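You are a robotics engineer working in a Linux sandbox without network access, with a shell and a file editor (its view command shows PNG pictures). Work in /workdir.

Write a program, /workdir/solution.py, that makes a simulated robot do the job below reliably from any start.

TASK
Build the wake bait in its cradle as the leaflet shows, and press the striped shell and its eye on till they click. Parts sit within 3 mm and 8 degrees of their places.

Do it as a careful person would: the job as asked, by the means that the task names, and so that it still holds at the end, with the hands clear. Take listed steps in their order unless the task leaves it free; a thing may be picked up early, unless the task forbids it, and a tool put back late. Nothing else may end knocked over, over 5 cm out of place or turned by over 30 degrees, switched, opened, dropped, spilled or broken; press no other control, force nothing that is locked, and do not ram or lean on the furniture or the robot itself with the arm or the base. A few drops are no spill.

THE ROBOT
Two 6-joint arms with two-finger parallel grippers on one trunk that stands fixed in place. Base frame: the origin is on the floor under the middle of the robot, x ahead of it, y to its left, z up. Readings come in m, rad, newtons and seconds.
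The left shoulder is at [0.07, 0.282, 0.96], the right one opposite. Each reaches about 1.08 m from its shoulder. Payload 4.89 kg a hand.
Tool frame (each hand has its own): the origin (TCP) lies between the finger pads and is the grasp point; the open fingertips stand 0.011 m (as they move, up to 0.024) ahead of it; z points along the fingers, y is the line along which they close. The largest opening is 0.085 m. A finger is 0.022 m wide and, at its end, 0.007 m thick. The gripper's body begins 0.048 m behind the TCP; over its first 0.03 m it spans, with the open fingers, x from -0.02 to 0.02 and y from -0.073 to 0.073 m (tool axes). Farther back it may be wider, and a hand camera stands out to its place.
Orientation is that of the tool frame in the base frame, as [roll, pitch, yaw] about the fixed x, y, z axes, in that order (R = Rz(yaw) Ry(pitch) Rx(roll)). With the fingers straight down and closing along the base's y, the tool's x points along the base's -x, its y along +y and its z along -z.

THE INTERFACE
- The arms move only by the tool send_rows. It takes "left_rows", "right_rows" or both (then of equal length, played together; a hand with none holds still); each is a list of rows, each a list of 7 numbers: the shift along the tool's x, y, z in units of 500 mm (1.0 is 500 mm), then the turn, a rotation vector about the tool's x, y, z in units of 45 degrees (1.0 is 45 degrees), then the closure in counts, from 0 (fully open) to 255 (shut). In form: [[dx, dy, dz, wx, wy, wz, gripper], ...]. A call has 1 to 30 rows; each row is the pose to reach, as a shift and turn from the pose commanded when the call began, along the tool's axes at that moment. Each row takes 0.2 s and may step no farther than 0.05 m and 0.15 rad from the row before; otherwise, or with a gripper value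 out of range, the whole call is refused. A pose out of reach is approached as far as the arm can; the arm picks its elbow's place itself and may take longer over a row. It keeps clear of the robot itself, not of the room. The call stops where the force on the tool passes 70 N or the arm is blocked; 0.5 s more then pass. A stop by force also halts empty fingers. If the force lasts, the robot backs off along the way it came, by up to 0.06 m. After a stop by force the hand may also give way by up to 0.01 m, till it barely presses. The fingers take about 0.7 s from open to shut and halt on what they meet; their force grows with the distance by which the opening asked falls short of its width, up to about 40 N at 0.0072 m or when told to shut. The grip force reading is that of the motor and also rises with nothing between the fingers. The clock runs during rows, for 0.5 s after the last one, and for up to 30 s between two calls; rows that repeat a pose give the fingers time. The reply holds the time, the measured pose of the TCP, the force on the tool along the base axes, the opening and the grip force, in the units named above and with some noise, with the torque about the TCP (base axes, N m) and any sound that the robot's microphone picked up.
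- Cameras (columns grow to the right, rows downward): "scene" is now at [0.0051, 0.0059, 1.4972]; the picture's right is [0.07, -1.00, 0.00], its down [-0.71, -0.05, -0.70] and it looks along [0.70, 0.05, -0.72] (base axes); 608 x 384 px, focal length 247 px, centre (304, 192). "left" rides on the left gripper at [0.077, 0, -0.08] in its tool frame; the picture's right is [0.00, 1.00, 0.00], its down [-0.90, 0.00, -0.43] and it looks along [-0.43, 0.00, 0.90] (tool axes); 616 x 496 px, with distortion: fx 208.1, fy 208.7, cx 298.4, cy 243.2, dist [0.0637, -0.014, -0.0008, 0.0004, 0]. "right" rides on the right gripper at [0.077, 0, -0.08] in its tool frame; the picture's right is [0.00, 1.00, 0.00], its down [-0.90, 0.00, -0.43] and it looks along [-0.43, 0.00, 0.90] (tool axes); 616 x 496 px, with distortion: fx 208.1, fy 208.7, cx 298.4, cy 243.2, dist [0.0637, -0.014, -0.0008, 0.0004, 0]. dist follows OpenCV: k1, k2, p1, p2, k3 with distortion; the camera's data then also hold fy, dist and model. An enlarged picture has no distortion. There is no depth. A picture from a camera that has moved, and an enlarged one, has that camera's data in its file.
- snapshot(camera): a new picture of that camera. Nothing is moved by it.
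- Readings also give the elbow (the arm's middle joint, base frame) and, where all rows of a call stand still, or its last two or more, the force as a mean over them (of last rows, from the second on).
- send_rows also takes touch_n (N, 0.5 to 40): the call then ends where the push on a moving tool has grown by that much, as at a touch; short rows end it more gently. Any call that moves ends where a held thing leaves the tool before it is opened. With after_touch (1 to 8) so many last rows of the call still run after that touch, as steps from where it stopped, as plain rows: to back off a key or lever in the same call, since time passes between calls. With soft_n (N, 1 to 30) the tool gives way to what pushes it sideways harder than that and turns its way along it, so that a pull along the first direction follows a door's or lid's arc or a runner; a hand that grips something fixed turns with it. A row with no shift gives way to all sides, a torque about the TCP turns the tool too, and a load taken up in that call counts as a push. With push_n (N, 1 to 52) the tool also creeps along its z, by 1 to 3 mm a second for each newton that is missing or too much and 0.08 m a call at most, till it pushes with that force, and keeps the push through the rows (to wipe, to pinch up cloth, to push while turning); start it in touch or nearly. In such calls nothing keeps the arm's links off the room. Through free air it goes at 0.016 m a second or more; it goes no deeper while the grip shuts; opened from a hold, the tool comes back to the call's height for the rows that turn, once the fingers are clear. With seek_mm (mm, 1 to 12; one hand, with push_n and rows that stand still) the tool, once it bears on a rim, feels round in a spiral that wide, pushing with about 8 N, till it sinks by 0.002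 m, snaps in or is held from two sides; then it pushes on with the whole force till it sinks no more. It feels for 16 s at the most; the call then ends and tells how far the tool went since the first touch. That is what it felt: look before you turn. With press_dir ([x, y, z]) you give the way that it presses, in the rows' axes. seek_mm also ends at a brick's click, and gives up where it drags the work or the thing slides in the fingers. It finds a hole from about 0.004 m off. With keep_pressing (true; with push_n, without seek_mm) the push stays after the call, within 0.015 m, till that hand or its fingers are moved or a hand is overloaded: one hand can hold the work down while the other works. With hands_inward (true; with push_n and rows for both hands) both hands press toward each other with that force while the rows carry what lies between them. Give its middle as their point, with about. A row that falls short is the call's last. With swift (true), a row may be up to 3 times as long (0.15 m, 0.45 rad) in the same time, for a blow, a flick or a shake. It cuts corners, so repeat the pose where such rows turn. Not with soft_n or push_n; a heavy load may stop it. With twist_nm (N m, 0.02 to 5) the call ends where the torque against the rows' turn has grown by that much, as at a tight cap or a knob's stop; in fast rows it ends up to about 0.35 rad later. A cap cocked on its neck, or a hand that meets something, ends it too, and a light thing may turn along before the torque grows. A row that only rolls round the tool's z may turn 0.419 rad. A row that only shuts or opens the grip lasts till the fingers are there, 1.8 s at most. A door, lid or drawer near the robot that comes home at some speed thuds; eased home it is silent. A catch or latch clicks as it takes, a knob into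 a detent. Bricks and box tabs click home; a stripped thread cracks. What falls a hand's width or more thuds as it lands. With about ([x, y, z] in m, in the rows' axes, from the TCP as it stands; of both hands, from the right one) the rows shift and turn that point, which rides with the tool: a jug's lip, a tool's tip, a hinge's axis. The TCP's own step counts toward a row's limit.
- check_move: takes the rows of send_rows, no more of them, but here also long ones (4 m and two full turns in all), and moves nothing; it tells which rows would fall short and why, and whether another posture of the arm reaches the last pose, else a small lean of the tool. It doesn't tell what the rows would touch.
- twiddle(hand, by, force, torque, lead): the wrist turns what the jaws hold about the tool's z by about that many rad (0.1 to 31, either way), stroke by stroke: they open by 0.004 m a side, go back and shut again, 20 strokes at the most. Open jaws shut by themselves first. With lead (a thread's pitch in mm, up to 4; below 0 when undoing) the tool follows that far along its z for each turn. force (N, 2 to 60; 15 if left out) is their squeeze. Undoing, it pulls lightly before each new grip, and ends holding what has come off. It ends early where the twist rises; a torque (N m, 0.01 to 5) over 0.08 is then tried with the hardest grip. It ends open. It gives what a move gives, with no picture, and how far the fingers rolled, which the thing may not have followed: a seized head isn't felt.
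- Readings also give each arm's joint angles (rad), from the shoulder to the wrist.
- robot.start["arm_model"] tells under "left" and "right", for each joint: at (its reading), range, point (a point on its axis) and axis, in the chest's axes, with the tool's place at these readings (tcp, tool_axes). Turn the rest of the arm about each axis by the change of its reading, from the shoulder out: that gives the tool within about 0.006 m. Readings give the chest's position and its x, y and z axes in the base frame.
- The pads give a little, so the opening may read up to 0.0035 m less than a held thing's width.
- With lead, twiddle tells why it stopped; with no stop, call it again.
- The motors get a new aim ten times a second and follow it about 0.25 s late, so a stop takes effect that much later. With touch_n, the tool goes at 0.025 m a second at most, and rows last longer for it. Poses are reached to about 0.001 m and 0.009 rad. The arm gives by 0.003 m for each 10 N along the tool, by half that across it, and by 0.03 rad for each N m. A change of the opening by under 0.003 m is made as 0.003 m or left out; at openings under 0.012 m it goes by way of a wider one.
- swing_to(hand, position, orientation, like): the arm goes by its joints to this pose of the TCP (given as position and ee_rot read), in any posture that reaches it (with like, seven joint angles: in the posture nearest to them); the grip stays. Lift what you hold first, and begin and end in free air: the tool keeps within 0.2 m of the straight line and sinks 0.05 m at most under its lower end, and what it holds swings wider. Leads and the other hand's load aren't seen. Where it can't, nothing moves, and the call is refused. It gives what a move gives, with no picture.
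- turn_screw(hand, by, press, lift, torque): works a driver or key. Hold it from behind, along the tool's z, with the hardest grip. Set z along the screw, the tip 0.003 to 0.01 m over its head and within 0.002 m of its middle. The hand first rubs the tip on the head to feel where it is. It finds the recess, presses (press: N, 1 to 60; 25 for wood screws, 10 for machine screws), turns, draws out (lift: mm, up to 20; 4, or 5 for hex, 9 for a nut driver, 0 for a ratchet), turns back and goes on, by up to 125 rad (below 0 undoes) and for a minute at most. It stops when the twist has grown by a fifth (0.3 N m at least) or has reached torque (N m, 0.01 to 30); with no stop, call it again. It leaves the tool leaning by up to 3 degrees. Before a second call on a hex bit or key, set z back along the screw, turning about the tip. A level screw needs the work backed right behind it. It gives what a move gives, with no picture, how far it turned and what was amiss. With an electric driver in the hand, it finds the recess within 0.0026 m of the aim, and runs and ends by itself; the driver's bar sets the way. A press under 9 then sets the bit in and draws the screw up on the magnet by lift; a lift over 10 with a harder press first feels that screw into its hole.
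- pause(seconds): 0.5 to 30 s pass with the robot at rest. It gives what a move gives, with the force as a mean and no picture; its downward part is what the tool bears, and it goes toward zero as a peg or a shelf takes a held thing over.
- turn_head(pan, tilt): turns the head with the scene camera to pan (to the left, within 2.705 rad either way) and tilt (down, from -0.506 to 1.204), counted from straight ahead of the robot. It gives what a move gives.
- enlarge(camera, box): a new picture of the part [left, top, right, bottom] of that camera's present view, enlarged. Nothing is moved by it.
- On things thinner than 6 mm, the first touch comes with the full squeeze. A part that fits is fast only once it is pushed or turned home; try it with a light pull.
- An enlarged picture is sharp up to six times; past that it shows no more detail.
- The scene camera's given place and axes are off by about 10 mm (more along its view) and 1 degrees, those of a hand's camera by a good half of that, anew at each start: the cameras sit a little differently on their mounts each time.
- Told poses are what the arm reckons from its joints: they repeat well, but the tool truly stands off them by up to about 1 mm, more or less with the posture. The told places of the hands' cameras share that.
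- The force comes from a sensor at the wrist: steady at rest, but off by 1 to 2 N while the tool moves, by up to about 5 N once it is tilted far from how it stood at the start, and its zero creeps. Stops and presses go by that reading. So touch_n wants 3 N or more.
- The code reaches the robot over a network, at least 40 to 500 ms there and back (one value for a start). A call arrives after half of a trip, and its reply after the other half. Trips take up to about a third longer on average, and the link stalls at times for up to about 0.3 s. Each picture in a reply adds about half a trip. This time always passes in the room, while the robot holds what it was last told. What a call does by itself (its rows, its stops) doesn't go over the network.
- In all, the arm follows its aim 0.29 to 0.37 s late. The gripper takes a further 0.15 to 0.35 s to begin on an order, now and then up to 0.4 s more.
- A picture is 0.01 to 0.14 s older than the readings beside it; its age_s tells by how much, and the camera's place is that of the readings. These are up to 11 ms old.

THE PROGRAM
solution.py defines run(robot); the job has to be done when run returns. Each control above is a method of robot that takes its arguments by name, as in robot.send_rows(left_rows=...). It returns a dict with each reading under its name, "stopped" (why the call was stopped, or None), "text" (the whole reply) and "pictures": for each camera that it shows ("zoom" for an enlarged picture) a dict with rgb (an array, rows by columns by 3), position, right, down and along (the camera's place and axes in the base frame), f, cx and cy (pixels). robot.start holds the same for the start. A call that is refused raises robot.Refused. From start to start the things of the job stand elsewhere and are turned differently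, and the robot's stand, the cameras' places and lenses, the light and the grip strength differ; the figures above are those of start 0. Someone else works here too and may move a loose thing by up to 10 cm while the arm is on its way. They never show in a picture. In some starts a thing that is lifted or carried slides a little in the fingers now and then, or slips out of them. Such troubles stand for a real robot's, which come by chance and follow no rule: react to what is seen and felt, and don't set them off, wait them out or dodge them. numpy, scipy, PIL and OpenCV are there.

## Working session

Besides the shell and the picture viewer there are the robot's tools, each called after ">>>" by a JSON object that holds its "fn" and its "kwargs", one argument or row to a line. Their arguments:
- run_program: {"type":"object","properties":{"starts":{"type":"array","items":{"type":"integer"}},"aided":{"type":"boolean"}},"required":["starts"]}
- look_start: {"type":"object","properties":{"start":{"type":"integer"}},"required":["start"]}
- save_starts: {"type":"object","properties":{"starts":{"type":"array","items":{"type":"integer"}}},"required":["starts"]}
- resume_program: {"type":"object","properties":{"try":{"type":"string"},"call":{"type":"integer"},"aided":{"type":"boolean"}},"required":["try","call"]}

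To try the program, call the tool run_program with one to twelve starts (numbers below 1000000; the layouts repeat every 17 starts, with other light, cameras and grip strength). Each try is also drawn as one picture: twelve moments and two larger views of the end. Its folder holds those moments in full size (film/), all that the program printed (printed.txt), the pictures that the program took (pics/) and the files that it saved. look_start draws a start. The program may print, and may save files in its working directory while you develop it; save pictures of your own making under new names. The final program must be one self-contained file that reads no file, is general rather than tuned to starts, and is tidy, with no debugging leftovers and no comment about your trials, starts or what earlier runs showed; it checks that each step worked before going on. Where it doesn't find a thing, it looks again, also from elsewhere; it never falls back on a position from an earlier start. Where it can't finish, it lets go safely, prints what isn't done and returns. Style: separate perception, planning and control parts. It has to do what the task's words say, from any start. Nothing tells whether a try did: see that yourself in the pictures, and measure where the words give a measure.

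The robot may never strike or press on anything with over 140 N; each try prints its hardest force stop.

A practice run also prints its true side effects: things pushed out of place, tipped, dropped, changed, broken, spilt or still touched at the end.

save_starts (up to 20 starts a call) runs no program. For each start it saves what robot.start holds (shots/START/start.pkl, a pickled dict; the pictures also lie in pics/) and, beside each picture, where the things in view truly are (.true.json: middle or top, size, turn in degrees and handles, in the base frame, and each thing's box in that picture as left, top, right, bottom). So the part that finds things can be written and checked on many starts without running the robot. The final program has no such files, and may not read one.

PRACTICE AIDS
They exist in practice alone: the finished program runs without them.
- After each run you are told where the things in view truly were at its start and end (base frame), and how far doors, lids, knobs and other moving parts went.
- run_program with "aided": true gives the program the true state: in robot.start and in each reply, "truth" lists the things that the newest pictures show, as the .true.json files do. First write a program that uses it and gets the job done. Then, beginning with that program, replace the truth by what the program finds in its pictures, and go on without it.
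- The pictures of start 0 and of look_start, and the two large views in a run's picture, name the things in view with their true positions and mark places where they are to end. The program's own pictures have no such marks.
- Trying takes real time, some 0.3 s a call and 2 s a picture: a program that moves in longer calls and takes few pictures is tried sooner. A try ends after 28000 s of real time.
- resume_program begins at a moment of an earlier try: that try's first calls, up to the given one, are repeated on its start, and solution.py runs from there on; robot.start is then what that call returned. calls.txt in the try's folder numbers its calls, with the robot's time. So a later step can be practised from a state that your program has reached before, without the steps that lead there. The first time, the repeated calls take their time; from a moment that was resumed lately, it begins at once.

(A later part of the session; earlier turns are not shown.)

>>> {"fn": "run_program", "kwargs": {
  "starts": [0],
  "aided": true
}}

```text
start 0: the program ran to its end; ended at 7 s after 13 calls; force stops 0; side effects: none; picture: runs/003_start0/film.png
truly, at the start (base frame, m): lure cradle middle [0.71, -0.05, 0.764], turned 1.0 degrees; pocketed lure shell middle [0.891, 0.155, 0.758], turned -88.0 degrees; ballast slug middle [0.742, 0.315, 0.749], turned 104.0 degrees; rattle ball middle [0.671, 0.205, 0.767], turned -90.0 degrees; ballast slug middle [0.693, 0.328, 0.745], turned 179.0 degrees; rattle ball middle [0.721, 0.205, 0.767], turned -90.0 degrees; ballast slug middle [0.749, 0.242, 0.758], turned -22.0 degrees; rattle ball middle [0.771, 0.205, 0.767], turned -90.0 degrees; hook hanger middle [0.906, -0.192, 0.758], turned -56.0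 degrees; hook hanger middle [0.887, -0.049, 0.758], turned -87.0 degrees; hook hanger middle [0.97, 0.09, 0.75], turned -122.0 degrees; hook hanger middle [0.654, -0.17, 0.758], turned -47.0 degrees; diving lip middle [0.73, -0.22, 0.768], turned -90.0 degrees; striped lure shell middle [0.726, 0.094, 0.758], turned -17.0 degrees; lure eye middle [0.86, -0.222, 0.756], turned -131.0 degrees; teal t-shirt middle [0.776, 0.464, 0.779], its own corners (two of the hem, then the upper outer ends) [[0.771, 0.383, 0.746], [0.753, 0.459, 0.745], [0.874, 0.48, 0.745], [0.703, 0.403, 0.747]], the middle of its top edge [0.829, 0.555, 0.746], 17% lying open
truly, at the end (base frame, m): lure cradle middle [0.71, -0.05, 0.764], turned 1.0 degrees; pocketed lure shell middle [0.891, 0.155, 0.758], turned -88.0 degrees; ballast slug middle [0.742, 0.315, 0.749], turned 104.0 degrees; rattle ball middle [0.671, 0.205, 0.767], turned -90.0 degrees; ballast slug middle [0.693, 0.328, 0.745], turned 179.0 degrees; rattle ball middle [0.721, 0.205, 0.767], turned -90.0 degrees; ballast slug middle [0.749, 0.242, 0.758], turned -22.0 degrees; rattle ball middle [0.771, 0.205, 0.767], turned -90.0 degrees; hook hanger middle [0.906, -0.192, 0.758], turned -56.0 degrees; hook hanger middle [0.887, -0.049, 0.758], turned -87.0 degrees; hook hanger middle [0.97, 0.09, 0.75], turned -122.0 degrees; hook hanger middle [0.654, -0.17, 0.758], turned -47.0 degrees; diving lip middle [0.73, -0.22, 0.768], turned -90.0 degrees; striped lure shell middle [0.726, 0.094, 0.758], turned -17.0 degrees; lure eye middle [0.86, -0.222, 0.756], turned -131.0 degrees; wake bait leaflet middle [1.115, 0.148, 0.873], turned -93.0 degrees
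clock: 4.4
left_position: [0.9329, 0.1493, 0.9561]
left_ee_rot: [3.138, 0.694, 3.141]
left_ft_force: [0.5, 0.8, 2.6]
left_ft_torque: [-0.06, 0.26, -0.12]
left_gripper_width: 0.0852
left_finger_force: 0.1
left_joint angles: [0.187, 0.855, 0.0, 1.136, 2.676, 1.693, 0.143]
left_elbow: [0.374, 0.354, 1.2391]
right_position: [0.5995, -0.35, 1.0998]
right_ee_rot: [-3.142, 0.0, 3.14]
right_ft_force: [0.1, 0.1, 0.2]
right_ft_torque: [-0.01, 0.01, -0.01]
right_gripper_width: 0.0852
right_finger_force: 0.1
right_joint angles: [-0.12, 0.089, 0.0, 1.588, 1.677, 1.571, -0.119]
right_elbow: [0.0979, -0.4181, 1.383]
left joints allow a turn about the tool's z of: [3.142, -2.793]
chest position: [-0.0001, -0.0001, 0.96]
chest axes: [[1.0, -0.0001, 0.0001], [0.0001, 1.0, 0.0], [-0.0001, 0.0, 1.0]]
head pan, tilt: [0.065, 0.798]
clock: 6.5
left_position: [0.9285, 0.1539, 0.8972]
left_ee_rot: [-3.136, 0.005, 3.138]
left_ft_force: [0.0, 0.2, 0.1]
left_ft_torque: [-0.02, -0.01, 0.0]
left_gripper_width: 0.0852
left_finger_force: 0.0
left_joint angles: [0.148, 1.318, 0.0, 0.068, 1.391, 1.566, 0.145]
left_elbow: [0.466, 0.352, 1.0669]
left hand out of reach, approached as far as the arm can: row 6 (row 6: joint 3 at its end (1 is at the shoulder); short by 0.005 m and 0.07 rad)
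right_position: [0.5999, -0.3498, 1.0997]
right_ee_rot: [3.14, 0.0, 3.14]
right_ft_force: [0.7, 0.1, 0.5]
right_ft_torque: [0.02, 0.1, 0.01]
right_gripper_width: 0.0852
right_finger_force: 0.1
right_joint angles: [-0.12, 0.089, 0.0, 1.588, 1.677, 1.569, -0.119]
right_elbow: [0.0979, -0.4181, 1.383]
left joints allow a turn about the tool's z of: [3.142, -2.793]
chest position: [0.0001, -0.0, 0.96]
chest axes: [[1.0, 0.0, -0.0001], [0.0, 1.0, -0.0001], [0.0001, 0.0001, 1.0]]
head pan, tilt: [0.065, 0.798]
```

```bash
cd /workdir; ls runs/003_start0/pics/*.png; cat > dev/mont.py <<'E'
import sys,cv2,numpy as np
out=sys.argv[1]; cols=int(sys.argv[2]); sc=float(sys.argv[3]); ims=[cv2.imread(f) for f in sys.argv[4:]]
ims=[cv2.resize(i,None,fx=sc,fy=sc,interpolation=cv2.INTER_CUBIC if sc>1 else cv2.INTER_AREA) for i in ims]
h=max(i.shape[0] for i in ims); w=max(i.shape[1] for i in ims); rows=(len(ims)+cols-1)//cols
M=np.zeros((rows*h,cols*w,3),np.uint8)
for k,i in enumerate(ims): M[k//cols*h:k//cols*h+i.shape[0],k%cols*w:k%cols*w+i.shape[1]]=i
cv2.imwrite(out,M)
E
cd runs/003_start0/pics; python3 ../../../dev/mont.py /tmp/m.png 2 1.2 00[1-4]_zoom.png;  python3 ../../../dev/mont.py /tmp/m2.png 2 1 00[5-9]_*.png 010*.png
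```

```text
runs/003_start0/pics/000_left.png
runs/003_start0/pics/000_right.png
runs/003_start0/pics/000_scene.png
runs/003_start0/pics/001_zoom.png
runs/003_start0/pics/002_zoom.png
runs/003_start0/pics/003_zoom.png
runs/003_start0/pics/004_zoom.png
runs/003_start0/pics/007_left.png
runs/003_start0/pics/008_zoom.png
runs/003_start0/pics/011_left.png
runs/003_start0/pics/012_zoom.png
runs/003_start0/pics/013_zoom.png
runs/003_start0/pics/014_zoom.png[ WARN:0@0.022] global loadsave.cpp:275 findDecoder imread_('010*.png'): can't open/read file: check file path/integrity
Traceback (most recent call last):
  File "/workdir/runs/003_start0/pics/../../../dev/mont.py", line 3, in <module>
    ims=[cv2.resize(i,None,fx=sc,fy=sc,interpolation=cv2.INTER_CUBIC if sc>1 else cv2.INTER_AREA) for i in ims]
         ~~~~~~~~~~^^^^^^^^^^^^^^^^^^^^^^^^^^^^^^^^^^^^^^^^^^^^^^^^^^^^^^^^^^^^^^^^^^^^^^^^^^^^^^
cv2.error: OpenCV(4.12.0) /io/opencv/modules/imgproc/src/resize.cpp:4208: error: (-215:Assertion failed) !ssize.empty() in function 'resize'
```

View /tmp/m.png

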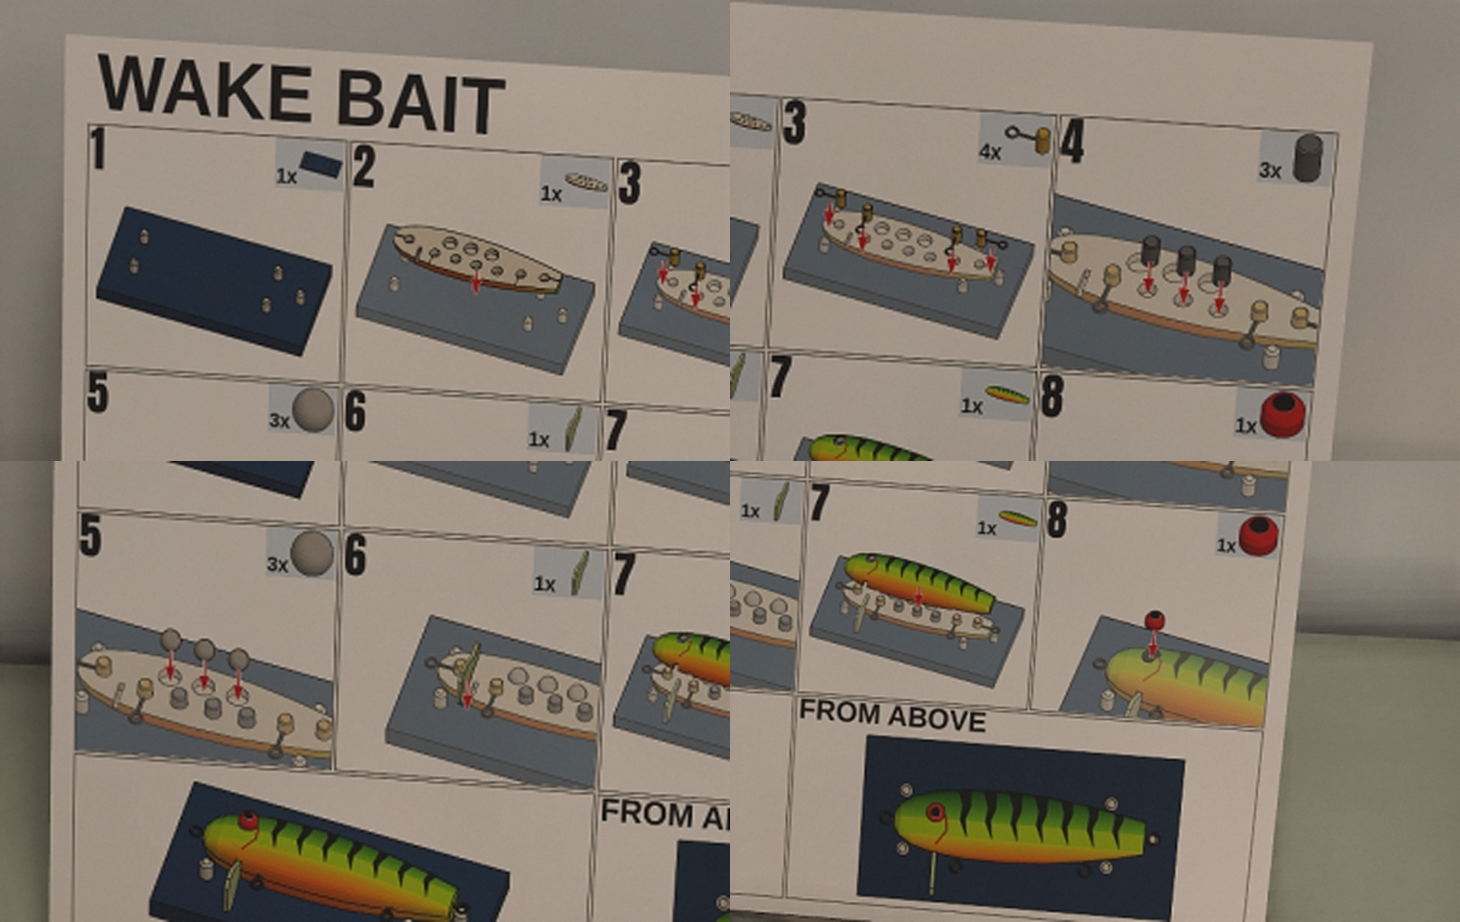

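View /tmp/m2.png

```text
The path /tmp/m2.png does not exist. Please provide a valid path.
```

```bash
cd /workdir/runs/003_start0/pics; python3 ../../../dev/mont.py /tmp/m2.png 3 0.9 007*.png 008*.png 01[1-4]*.png
```

```text
(no output)
```

View /tmp/m2.png

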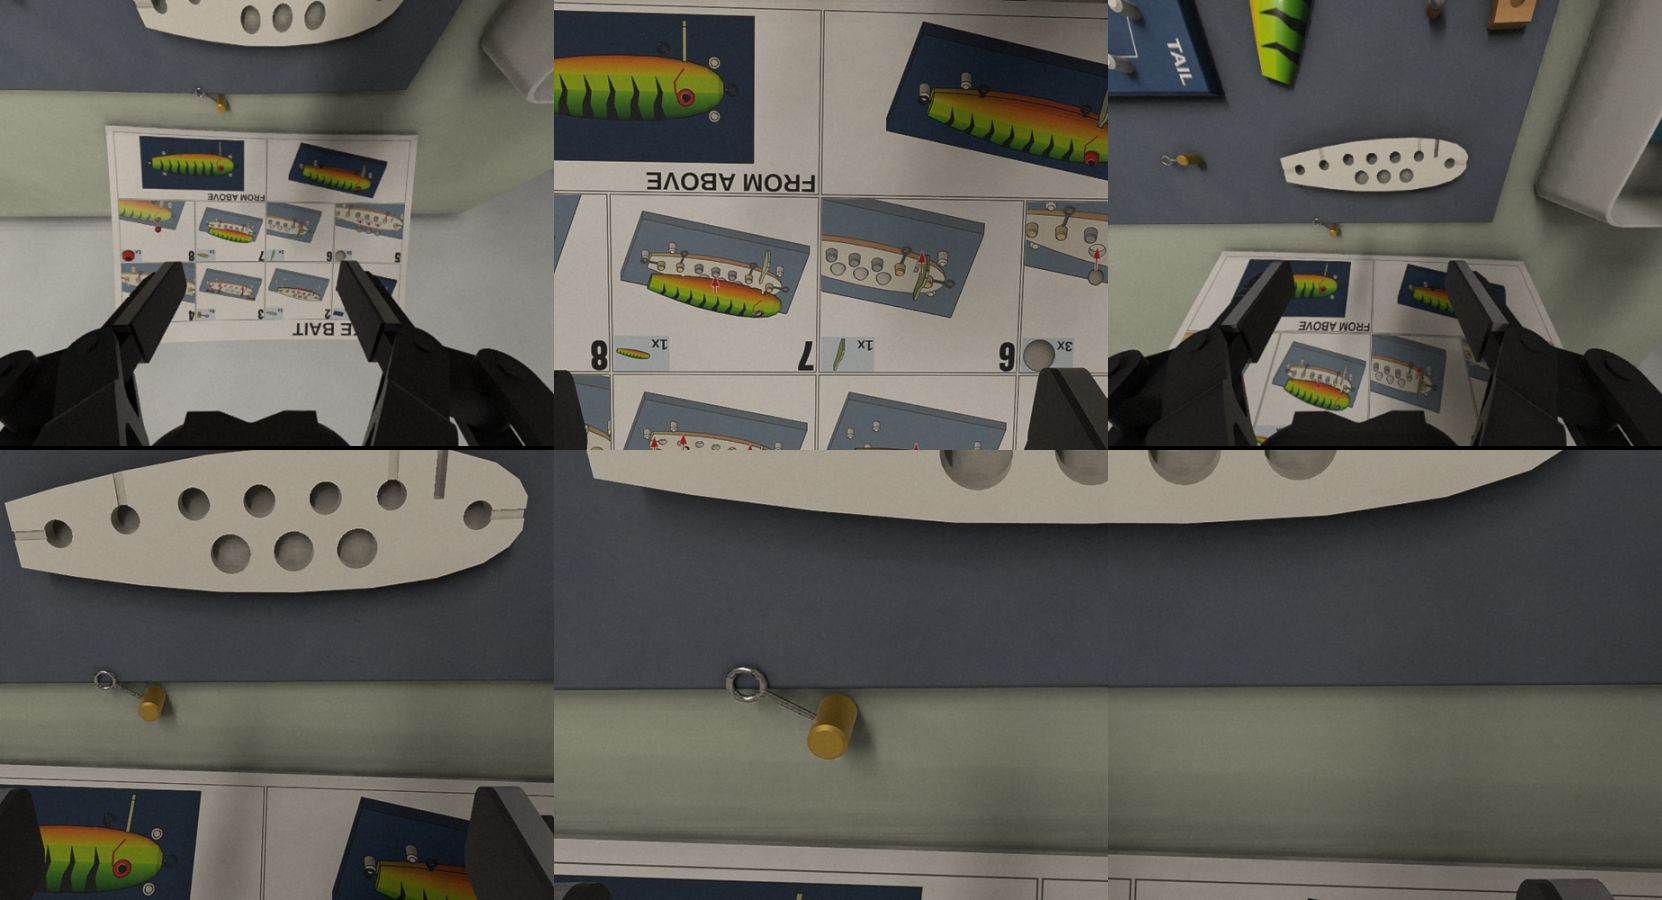

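```bash
cd /workdir; python3 -c "
import pickle,cv2,numpy as np
ims=[]
for s in range(17):
    d=pickle.load(open(f'shots/{s}/start.pkl','rb')); p=d['pictures']['scene']
    c=np.array([0.82,0.05,0.76])-p['position']; u=p['cx']+p['f']*(c@p['right'])/(c@p['along']); v=p['cy']+p['f']*(c@p['down'])/(c@p['along'])
    im=p['rgb'][int(v)-60:int(v)+50,int(u)-130:int(u)+130,::-1]
    im=cv2.resize(im,None,fx=2,fy=2,interpolation=cv2.INTER_CUBIC); cv2.putText(im,str(s),(5,20),0,0.7,(0,255,255),2); ims.append(im)
    print(s,p['rgb'].shape,p['f'],[ (d['pictures'][h]['rgb'].shape,d['pictures'][h]['f']) for h in ('left','right')])
ims.append(ims[0]*0)
cv2.imwrite('/tmp/m.png',np.vstack([np.hstack(ims[i:i+3]) for i in range(0,18,3)]))
"; pip list 2>/dev/null | head -40
```

```text
0 (384, 608, 3) 247.4 [((496, 616, 3), 208.1), ((496, 616, 3), 208.1)]
1 (384, 608, 3) 296.5 [((496, 616, 3), 208.1), ((496, 616, 3), 208.1)]
2 (384, 608, 3) 238.5 [((496, 616, 3), 208.1), ((496, 616, 3), 208.1)]
3 (384, 608, 3) 233.1 [((496, 616, 3), 208.1), ((496, 616, 3), 208.1)]
4 (384, 608, 3) 314.8 [((496, 616, 3), 208.1), ((496, 616, 3), 208.1)]
5 (384, 608, 3) 277.1 [((496, 616, 3), 208.1), ((496, 616, 3), 208.1)]
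6 (384, 608, 3) 298.8 [((496, 616, 3), 208.1), ((496, 616, 3), 208.1)]
7 (384, 608, 3) 227.8 [((496, 616, 3), 208.1), ((496, 616, 3), 208.1)]
8 (384, 608, 3) 308.6 [((496, 616, 3), 208.1), ((496, 616, 3), 208.1)]
9 (384, 608, 3) 242.6 [((496, 616, 3), 208.1), ((496, 616, 3), 208.1)]
10 (384, 608, 3) 232.0 [((496, 616, 3), 208.1), ((496, 616, 3), 208.1)]
11 (384, 608, 3) 232.3 [((496, 616, 3), 208.1), ((496, 616, 3), 208.1)]
12 (384, 608, 3) 314.8 [((496, 616, 3), 208.1), ((496, 616, 3), 208.1)]
13 (384, 608, 3) 268.8 [((496, 616, 3), 208.1), ((496, 616, 3), 208.1)]
14 (384, 608, 3) 268.4 [((496, 616, 3), 208.1), ((496, 616, 3), 208.1)]
15 (384, 608, 3) 229.4 [((496, 616, 3), 208.1), ((496, 616, 3), 208.1)]
16 (384, 608, 3) 226.6 [((496, 616, 3), 208.1), ((496, 616, 3), 208.1)]
```

View /tmp/m.png

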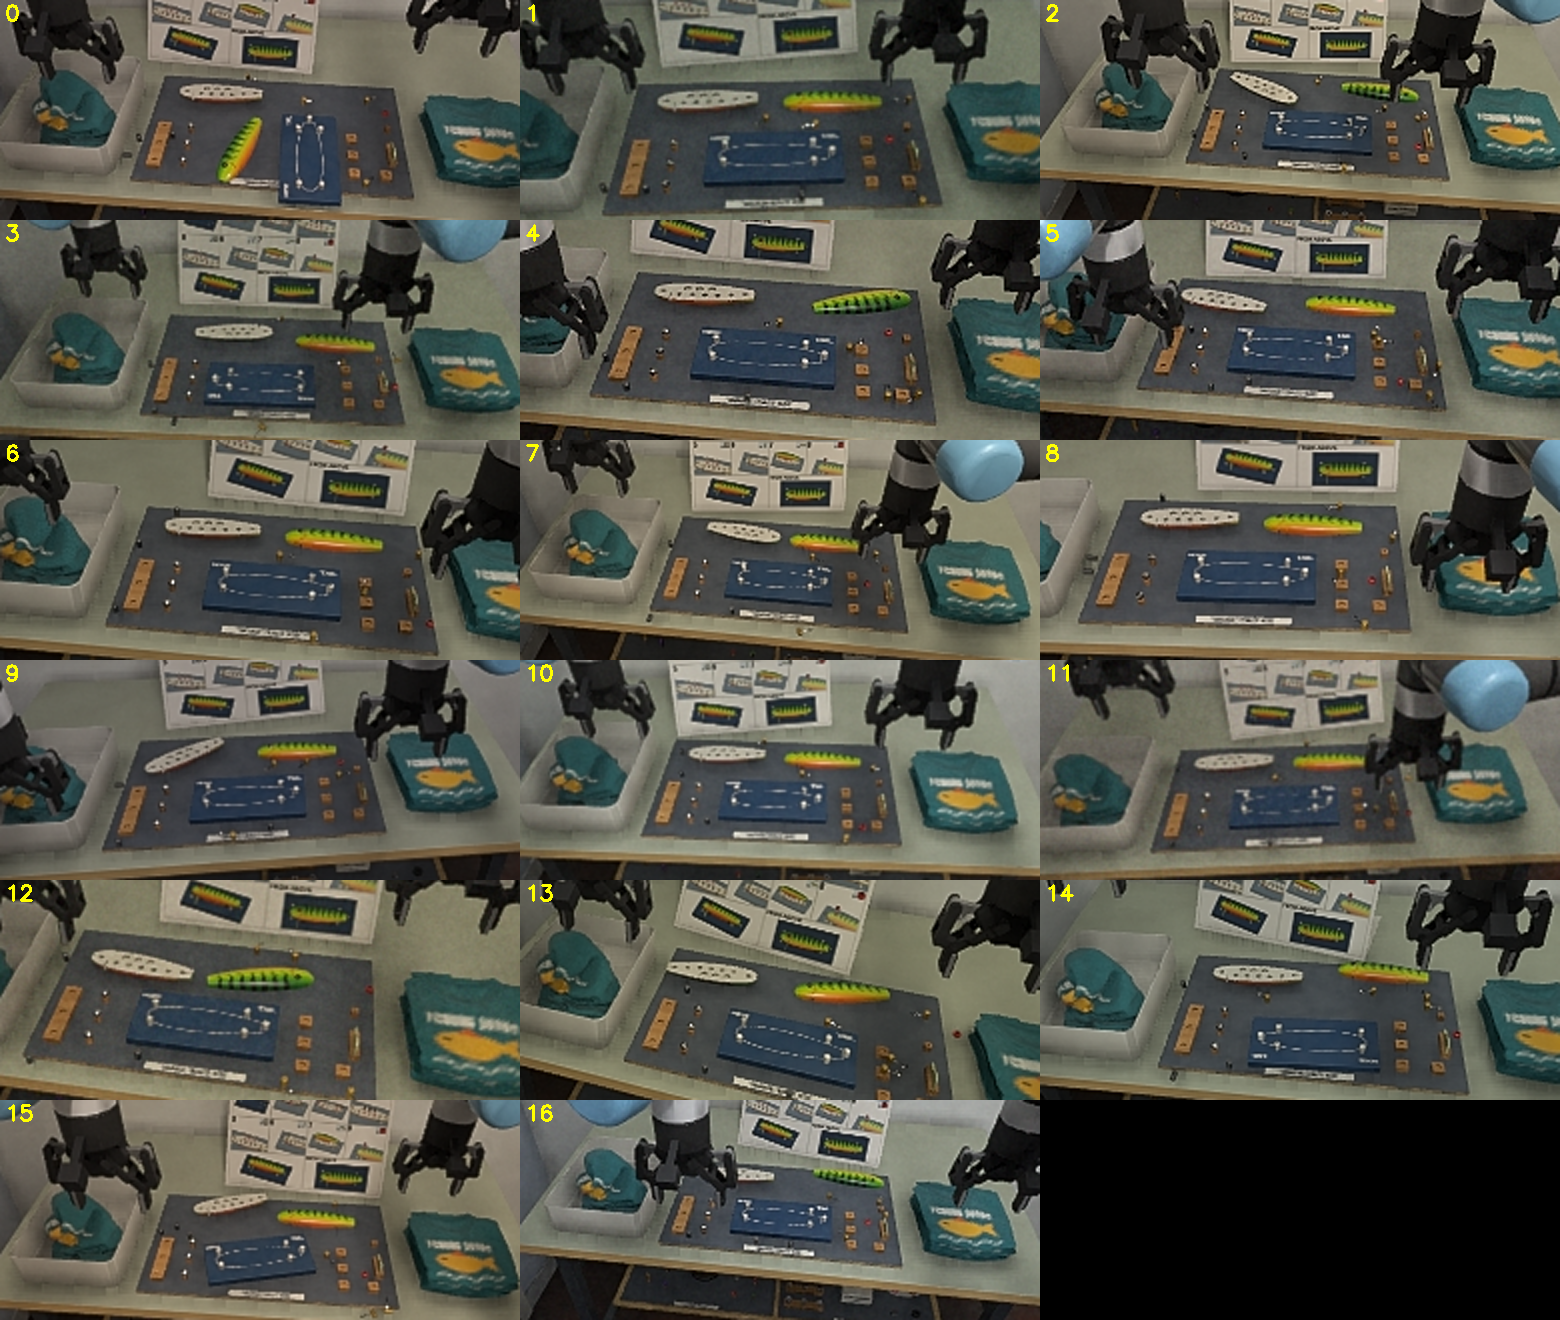

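```bash
cd /workdir; cat > dev/base1.py <<'E'
import numpy as np, pickle, cv2, time
from scipy.spatial.transform import Rotation as Rot
np.set_printoptions(precision=4,suppress=True,linewidth=160)
UP=np.array([0.,0,1])
def unit(v): v=np.asarray(v,float); return v/np.linalg.norm(v)
def turn(axis,a): return Rot.from_rotvec(np.asarray(axis,float)*a).as_matrix()
def tool_rot(yaw,lean=0.0):
    """yaw 0: camera toward the robot; lean>0 lifts the camera"""
    return turn(UP,yaw)@turn([0,1,0],lean)@np.diag([-1.,1,-1])
class Kin:
    def __init__(s,model,chest):
        use=[0,1,3,4,5,6]
        s.at=np.array(model['at'])[use]; s.range=np.array(model['range'])[use]
        s.pt=np.array(model['point'])[use]+chest; s.ax=np.array([unit(model['axis'][i]) for i in use])
        s.tcp=np.array(model['tcp'])+chest; s.R0=Rot.from_matrix(np.array(model['tool_axes']).T).as_matrix()
        a=s.ax[1]; flat=lambda v: v-a*(v@a)
        s.upper=np.linalg.norm(flat(s.pt[2]-s.pt[1])); s.fore=np.linalg.norm(flat(s.pt[3]-s.pt[2]))
        s.d5=(s.pt[5]-s.pt[4])@s.ax[4]; s.d6=(s.tcp-s.pt[4])@s.R0[:,2]
        s.side=(s.tcp-s.d6*s.R0[:,2]-s.pt[0])@a
        s.pan0=np.arctan2(-a[0],a[1])
    def fk(s,q):
        R=np.eye(3); p=np.zeros(3)
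        for i in range(6):
            Ri=turn(s.ax[i],q[i]-s.at[i]); p=p+R@(s.pt[i]-Ri@s.pt[i]); R=R@Ri
        return p+R@s.tcp,R@s.R0
    def ik(s,p,R):
        z=R[:,2]; W=p-s.d6*z-s.pt[0]; r=np.hypot(W[0],W[1])
        pan=np.arctan2(W[1],W[0])-np.arcsin(np.clip(s.side/r,-1,1))
        fw=np.array([np.cos(pan),np.sin(pan),0]); a=np.array([-fw[1],fw[0],0])
        z6=unit(np.cross(z,a)); P=W-abs(s.d5)*z6
        u,v=P@fw,P[2]; d=np.hypot(u,v); slack=s.upper+s.fore-d
        el=np.arccos(np.clip((d*d-s.upper**2-s.fore**2)/(2*s.upper*s.fore),-1,1))
        q2=np.arctan2(u,v)-np.arctan2(s.fore*np.sin(el),s.upper+s.fore*np.cos(el))
        pitch=np.arctan2(z6[2],z6@fw)
        q6=np.pi/2+np.arcsin(np.clip(z@a,-1,1))*np.sign(s.ax[4]@[np.cos(s.pan0),np.sin(s.pan0),0])
        y0=np.cross(z6,z)
        q7=np.arctan2(-R[:,0]@y0,-R[:,0]@z6)*np.sign(s.ax[5][2])
        return np.array([pan*np.sign(s.ax[0][2]),q2,el,q2+el+pitch,q6,q7]),slack
E
cat > /tmp/t.py <<'E'
exec(open('dev/base1.py').read())
d=pickle.load(open('shots/0/start.pkl','rb'))
rng=np.random.default_rng(0)
for h in('left','right'):
    k=Kin(d['arm_model'][h],np.array(d['chest position']))
    print(k.upper,k.fore,k.d5,k.d6,k.side)
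    for i in range(4):
        q=k.at+rng.uniform(-.5,.5,6); p,R=k.fk(q); print(q,k.ik(p,R)[0]-q)
k=Kin(d['arm_model']['left'],np.array(d['chest position']))
print(k.fk([0.187, 0.855, 1.136, 2.676, 1.693, 0.143])[0], k.fk([0.148, 1.318, 0.068, 1.391, 1.566, 0.145])[0])
E
python3 /tmp/t.py
```

```text
0.4250329352194129 0.3920613416617318 0.10002110326063542 0.24210242946264585 -0.13403904519286886
[ 0.0675 -0.1346  1.2847  1.3568  1.8828  0.3429] [ 0.     -0.0003  0.0003  0.0001  0.0001  0.0001]
[ 0.0372  0.3251  1.7874  2.2754  1.8854 -0.5671] [-0.0001 -0.0003  0.0003  0.0001  0.      0.    ]
[ 0.2879 -0.3708  1.9734  1.5159  1.9327 -0.0283] [-0.     -0.0004  0.0002  0.      0.0001  0.0001]
[-0.2697  0.0183  1.2721  1.4646  1.7402  0.0774] [ 0.     -0.0003  0.0003  0.0001  0.0001  0.0001]
0.42500588481937795 0.39197574903698557 -0.09999361301277632 0.24206995758656227 0.13406364607516935
[0.2213 0.0933 1.9512 2.1441 1.7555 0.258 ] [-0.      0.     -0.0001 -0.0001 -0.0001 -0.    ]
[ 0.2944  0.0985  1.0891  1.8848  1.5953 -0.0822] [-0.0001 -0.0001  0.     -0.     -0.0001 -0.    ]
[ 0.0918  0.5991  1.8881  1.5211  1.6414 -0.0706] [-0.0001 -0.     -0.0001 -0.0001 -0.     -0.    ]
[0.2002 0.0475 1.3456 2.0536 1.2971 0.2307] [-0.     -0.     -0.0001 -0.0001 -0.0001 -0.    ]
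[0.9328 0.1484 0.9563] [0.9283 0.1537 0.8969]
```

```bash
cd /workdir; cat >> dev/base1.py <<'E'
CAM=np.array([0.077,0,-0.08])
class Arm:
    def __init__(s,robot,name):
        s.robot=robot; s.name=name; s.grip=0; st=robot.start
        s.kin=Kin(st['arm_model'][name],np.array(st['chest position'])); s.take(st); s.cp,s.cR=s.p.copy(),s.R.copy()
    def take(s,r):
        s.r=r; n=s.name
        s.p=np.array(r[n+'_position']); s.R=Rot.from_euler('xyz',r[n+'_ee_rot']).as_matrix()
        s.f=np.array(r[n+'_ft_force']); s.w=r[n+'_gripper_width']; return r
    def play(s,poses,**k):
        rows=[[float(a) for a in (*(s.cR.T@(p-s.cp)/0.5),*(Rot.from_matrix(s.cR.T@R).as_rotvec()/(np.pi/4)),s.grip)] for p,R in poses]
        r=s.take(s.robot.send_rows(**{s.name+'_rows':rows},**k))
        if r['stopped'] or 'out of reach' in r['text'] or 'push_n' in k: s.cp,s.cR=s.p.copy(),s.R.copy(); print('STOP',r['stopped'],[l for l in r['text'].split('\n') if ':' not in l or 'reach' in l or 'sound' in l])
        else: s.cp,s.cR=poses[-1]
        return r
    def move(s,p,R=None,grip=None,step=0.04,hold=1,**k):
        p=np.array(p,float); R=s.cR if R is None else R
        if grip is not None: s.grip=grip
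        q0=s.kin.ik(s.cp,s.cR)[0]; q1=s.kin.ik(p,R)[0]
        ts=np.linspace(0,1,21); Rs=[s.kin.fk(q0+(q1-q0)*t)[1] for t in ts]
        ang=max(Rot.from_matrix(a.T@b).magnitude() for a,b in zip(Rs,Rs[1:]))*20
        n=max(1,int(np.ceil(max(np.linalg.norm(p-s.cp)/step,ang/0.135))))
        poses=[(s.cp+(p-s.cp)*i/n, s.kin.fk(q0+(q1-q0)*i/n)[1] if ang>0.3 else s.cR@turn(Rot.from_matrix(s.cR.T@R).as_rotvec(),i/n)) for i in range(1,n)]+[(p,R)]*(1+hold)
        for i in range(0,len(poses),20):
            r=s.play(poses[i:i+20],**k)
            if r['stopped']: break
        return r
    def view(s,target,dist,yaw=0.0,lean=0.0,off=0.0):
        """target lies on the camera axis turned by off toward the fingers"""
        R=tool_rot(yaw,lean); a=0.445+off
        p=np.array(target)-R@np.array([-np.sin(a),0,np.cos(a)])*dist-R@CAM
        if s.kin.ik(p,R)[1]<0.002: print('no reach',target,yaw,lean); return None
        return s.move(p,R,hold=3)
    def zoom(s,target,z=6.0):
        c=s.R.T@(np.array(target)-s.p)-CAM
        x=c[1]/(c@[-0.43,0,0.903]); y=(c@[-0.903,0,-0.43])/(c@[-0.43,0,0.903]); r2=x*x+y*y; k=1+0.0637*r2-0.014*r2*r2
        u,v=298.4+208.1*x*k,243.2+208.7*y*k; w,h=308/z,248/z
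        u=np.clip(u,w,616-w); v=np.clip(v,h,496-h)
        pic=s.robot.enlarge(camera=s.name,box=[int(round(a)) for a in (u-w,v-h,u+w,v+h)])['pictures']['zoom']
        LOG.append(dict(pic,hand=s.name,p=s.p,R=s.R,w=s.w,target=np.array(target),tag=TAG[0])); return pic
LOG=[]; TAG=['']
def dump(): pickle.dump(LOG,open('log.pkl','wb'))
E
cat > dev/e2.py <<'E'
def run(robot):
    t0=time.time()
    L=Arm(robot,'left'); R=Arm(robot,'right')
    L.move([0.55,0.45,1.05])
    # gripper seen by the scene camera
    R.move([0.5,-0.1,1.0],tool_rot(np.pi/2),hold=3)
    p=robot.start['pictures']['scene']; c=np.array([0.5,-0.12,1.1])-p['position']; u=p['cx']+p['f']*(c@p['right'])/(c@p['along']); v=p['cy']+p['f']*(c@p['down'])/(c@p['along'])
    robot.enlarge(camera='scene',box=[int(u-110),int(v-70),int(u+110),int(v+70)])
    TAG[0]='cradle'
    C=np.array([0.736,0.025,0.775])
    for yaw,lean,off in ((0,0,-0.2),(1.5,0.0,-0.2),(2.8,0,-0.2),(-1.5,0,-0.2),(0,-0.45,0),(0,0.4,0)):
        if R.view(C,0.24,yaw,lean,off): R.zoom(C,2.6); print(R.p-R.cp,Rot.from_matrix(R.R.T@R.cR).as_rotvec())
    for tag,T in (('lip',[0.73,-0.22,0.768]),('eye',[0.778,-0.183,0.756]),('hanger',[0.819,-0.038,0.758]),('block',[0.721,-0.152,0.76])):
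        TAG[0]=tag
        for yaw,lean,off in ((0,0,-0.44),(0,-0.5,0.1),(1.57,-0.5,0.1),(-1.57,-0.5,0.1)):
            if R.view(T,0.15,yaw,lean,off): R.zoom(T,6)
    TAG[0]='striped'; T=np.array([0.891,-0.085,0.76])
    for yaw,lean,off in ((0,0,-0.2),(0,-0.5,0.1),(2.9,0.3,-0.1),(1.57,-0.3,0.1)):
        if R.view(T,0.2,yaw,lean,off): R.zoom(T,2.8); R.zoom(T+[0,0.06,0],6)
    R.move([0.55,-0.4,1.05],tool_rot(0))
    TAG[0]='pocketed'; T=np.array([0.891,0.155,0.767])
    for yaw,lean,off in ((0,0,-0.2),(0,-0.5,0.1),(2.9,0.3,-0.1),(-1.57,0,-0.2),(1.57,0,-0.2)):
        if L.view(T,0.19,yaw,lean,off): L.zoom(T,2.8); L.zoom(T+[0,0.05,0],5.5); L.zoom(T+[0,-0.05,0],5.5)
    for tag,T in (('ball',[0.721,0.205,0.767]),('slug',[0.669,0.239,0.758])):
        TAG[0]=tag
        for yaw,lean,off in ((0,0,-0.44),(0,-0.5,0.1),(-1.57,-0.5,0.1)):
            if L.view(T,0.15,yaw,lean,off): L.zoom(T,6)
    dump(); print(time.time()-t0)
E
cat dev/base1.py dev/e2.py > solution.py
```

```text
(no output)
```

>>> {"fn": "run_program", "kwargs": {
  "starts": [1]
}}

```text
start 1: the program ran to its end; ended at 180 s after 91 calls; force stops 0; side effects: none; picture: runs/004_start1/film.png
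truly, at the start (base frame, m): lure cradle middle [0.736, 0.025, 0.764], turned -90.0 degrees; pocketed lure shell middle [0.891, 0.155, 0.758], turned -88.0 degrees; ballast slug middle [0.682, 0.314, 0.749], turned 82.0 degrees; rattle ball middle [0.671, 0.205, 0.767], turned -90.0 degrees; ballast slug middle [0.645, -0.021, 0.758], turned 158.0 degrees; rattle ball middle [0.721, 0.205, 0.767], turned -90.0 degrees; ballast slug middle [0.669, 0.239, 0.758], turned -146.0 degrees; rattle ball middle [0.771, 0.205, 0.767], turned -90.0 degrees; hook hanger middle [0.885, -0.222, 0.758], turned 86.0 degrees; hook hanger middle [0.819, -0.038, 0.758], turned 95.0 degrees; hook hanger middle [0.832, 0.052, 0.758], turned 130.0 degrees; hook hanger middle [0.635, -0.213, 0.758], turned 25.0 degrees; diving lip middle [0.73, -0.22, 0.768], turned -90.0 degrees; striped lure shell middle [0.891, -0.085, 0.758], turned -92.0 degrees; lure eye middle [0.778, -0.183, 0.756], turned 37.0 degrees; teal t-shirt middle [0.776, 0.464, 0.779], its own corners (two of the hem, then the upper outer ends) [[0.771, 0.383, 0.746], [0.753, 0.459, 0.745], [0.874, 0.48, 0.745], [0.703, 0.403, 0.747]], the middle of its top edge [0.829, 0.555, 0.746], 17% lying open
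truly, at the end (base frame, m): lure cradle middle [0.736, 0.025, 0.764], turned -90.0 degrees; pocketed lure shell middle [0.891, 0.155, 0.758], turned -88.0 degrees; ballast slug middle [0.682, 0.314, 0.749], turned 82.0 degrees; rattle ball middle [0.671, 0.205, 0.767], turned -90.0 degrees; ballast slug middle [0.645, -0.021, 0.758], turned 158.0 degrees; rattle ball middle [0.721, 0.205, 0.767], turned -90.0 degrees; ballast slug middle [0.669, 0.239, 0.758], turned -146.0 degrees; rattle ball middle [0.771, 0.205, 0.767], turned -90.0 degrees; hook hanger middle [0.885, -0.222, 0.758], turned 86.0 degrees; hook hanger middle [0.819, -0.038, 0.758], turned 95.0 degrees; hook hanger middle [0.832, 0.052, 0.758], turned 130.0 degrees; hook hanger middle [0.635, -0.213, 0.758], turned 25.0 degrees; diving lip middle [0.73, -0.22, 0.768], turned -90.0 degrees; striped lure shell middle [0.891, -0.085, 0.758], turned -92.0 degrees; lure eye middle [0.778, -0.183, 0.756], turned 37.0 degrees; shallow basket middle [0.786, 0.455, 0.78], turned 0.0 degrees
[-0.0006  0.0001 -0.0003] [-0.0016  0.003  -0.0006]
[ 0.0004  0.0002 -0.    ] [-0.0004  0.002   0.0026]
[ 0.0002 -0.0003  0.0001] [-0.0036 -0.     -0.0024]
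[ 0.0002 -0.0005 -0.    ] [ 0.0016 -0.      0.0024]
[-0.0002  0.0001 -0.0005] [-0.0023 -0.     -0.0014]
no reach [0.736 0.025 0.775] 0 0.4
no reach [0.819, -0.038, 0.758] 0 0
no reach [0.819, -0.038, 0.758] -1.57 -0.5
no reach [ 0.891 -0.085  0.76 ] 0 0
114.98968553543091
```

```bash
ls /workdir/runs/*start1
```

```text
calls.txt
film
film.png
log.pkl
pics
printed.txt
solution.py
```

```bash
cd /workdir; cat > dev/show.py <<'E'
import pickle,sys,cv2,numpy as np
def montage(ims,cols,sc,out='/tmp/m.png'):
    ims=[cv2.resize(i,None,fx=sc,fy=sc,interpolation=cv2.INTER_CUBIC if sc>1 else cv2.INTER_AREA) for i in ims]
    h=max(i.shape[0] for i in ims); w=max(i.shape[1] for i in ims); rows=(len(ims)+cols-1)//cols
    M=np.zeros((rows*h,cols*w,3),np.uint8)
    for k,i in enumerate(ims): M[k//cols*h:k//cols*h+i.shape[0],k%cols*w:k%cols*w+i.shape[1]]=i
    cv2.imwrite(out,M[...,::-1])
def bright(im,g=0.75): return (255*(im/255.)**g).astype(np.uint8)
if __name__=='__main__':
    L=pickle.load(open(sys.argv[1],'rb')); tags=sys.argv[4:]; ims=[]
    for i,l in enumerate(L):
        if l['tag'] in tags or str(i) in tags:
            im=bright(l['rgb']).copy(); cv2.putText(im,str(i),(5,25),0,0.8,(255,255,0),2); ims.append(im)
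    montage(ims,int(sys.argv[2]),float(sys.argv[3]))
E
python3 dev/show.py runs/004_start1/log.pkl 4 0.7 lip eye hanger block; ls runs/004_start1/pics/*zoom.png | head -1
```

```text
runs/004_start1/pics/004_zoom.png
```

View /tmp/m.png

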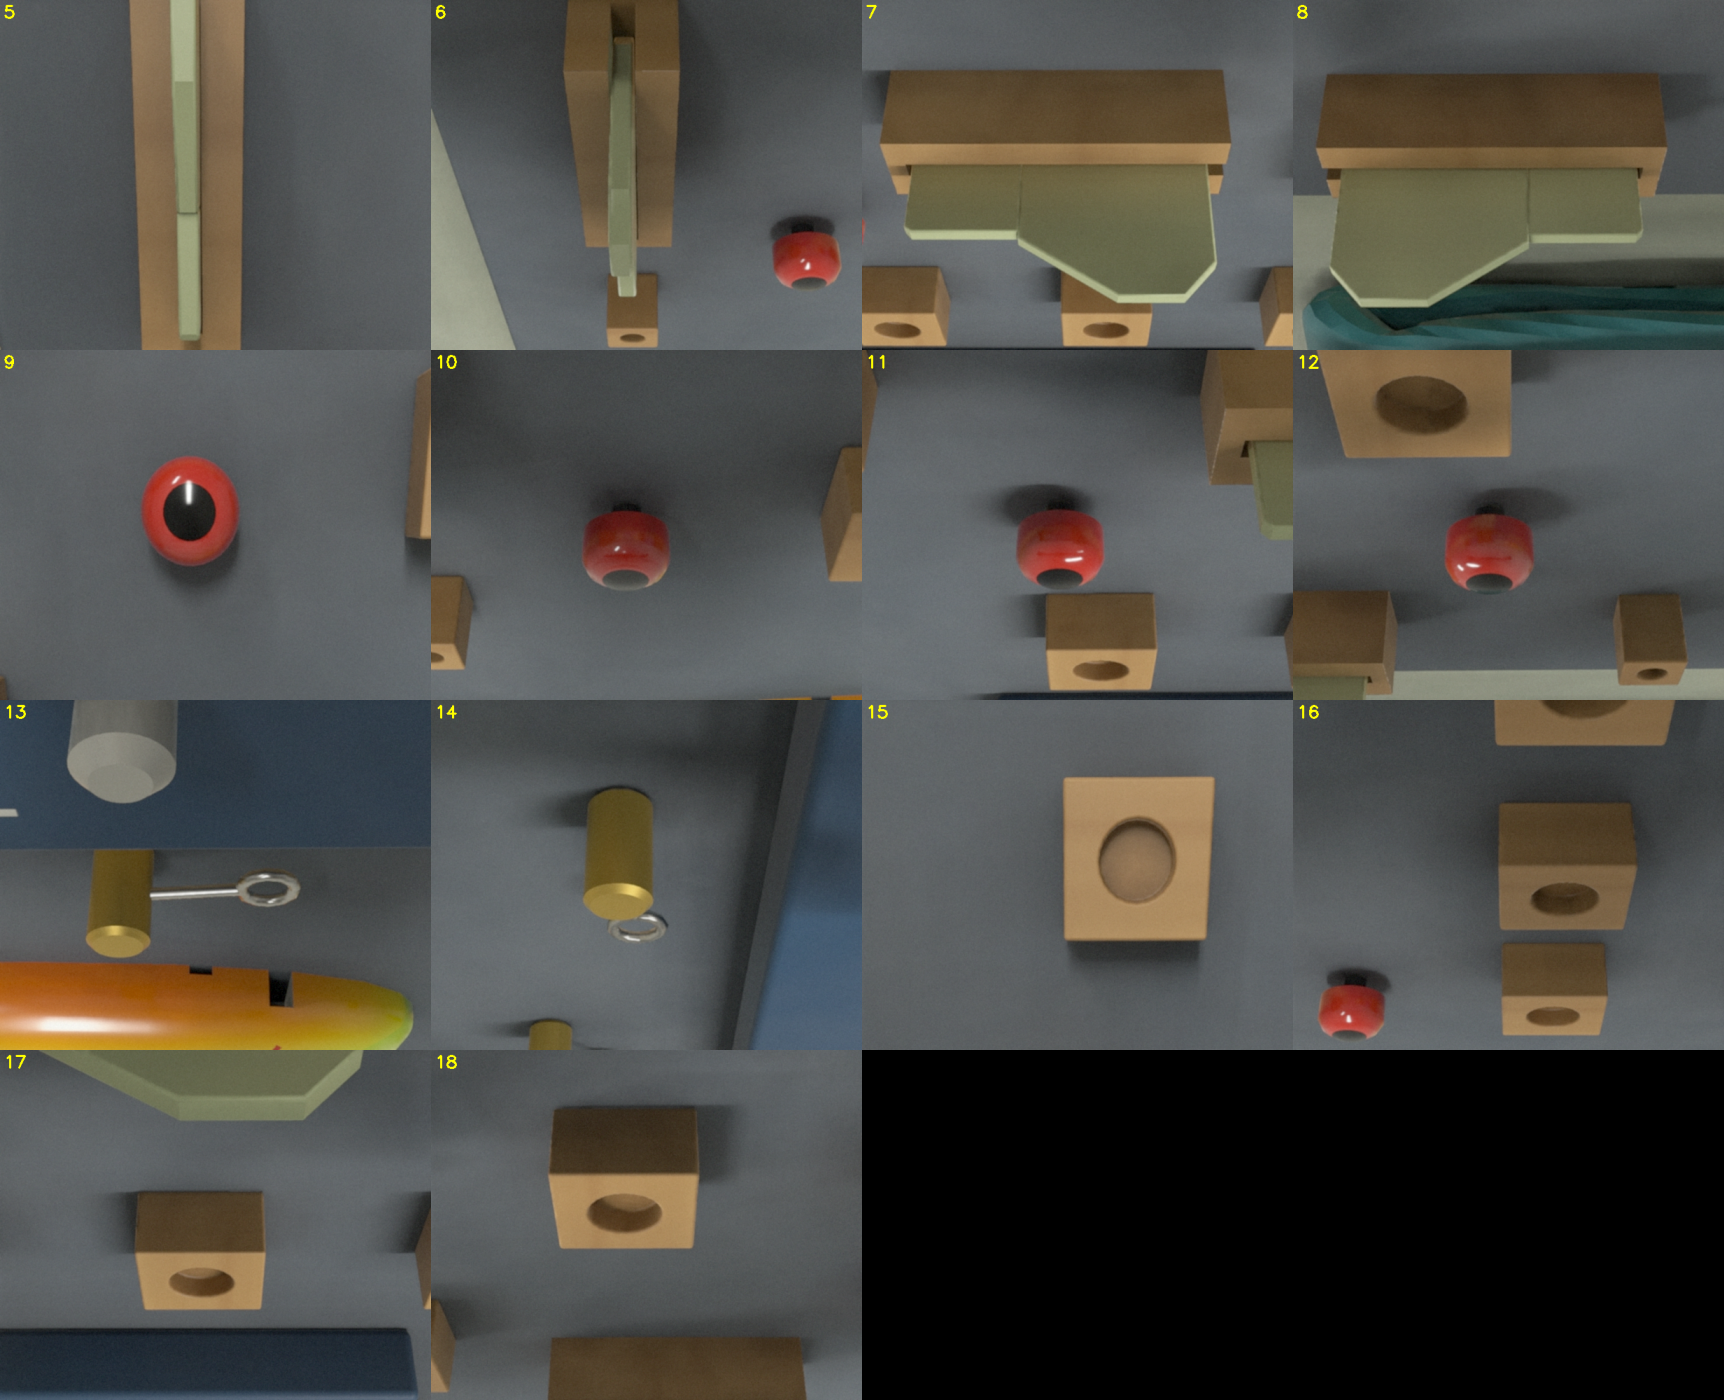

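```bash
cd /workdir; python3 dev/show.py runs/004_start1/log.pkl 4 0.65 0 1 striped 25 26 27 28 40 41 43 44; python3 -c "
import cv2;a=cv2.imread('runs/004_start1/pics/004_zoom.png');cv2.imwrite('/tmp/m2.png',(255*(a/255.)**0.6).astype('uint8'))"
```

```text
(no output)
```

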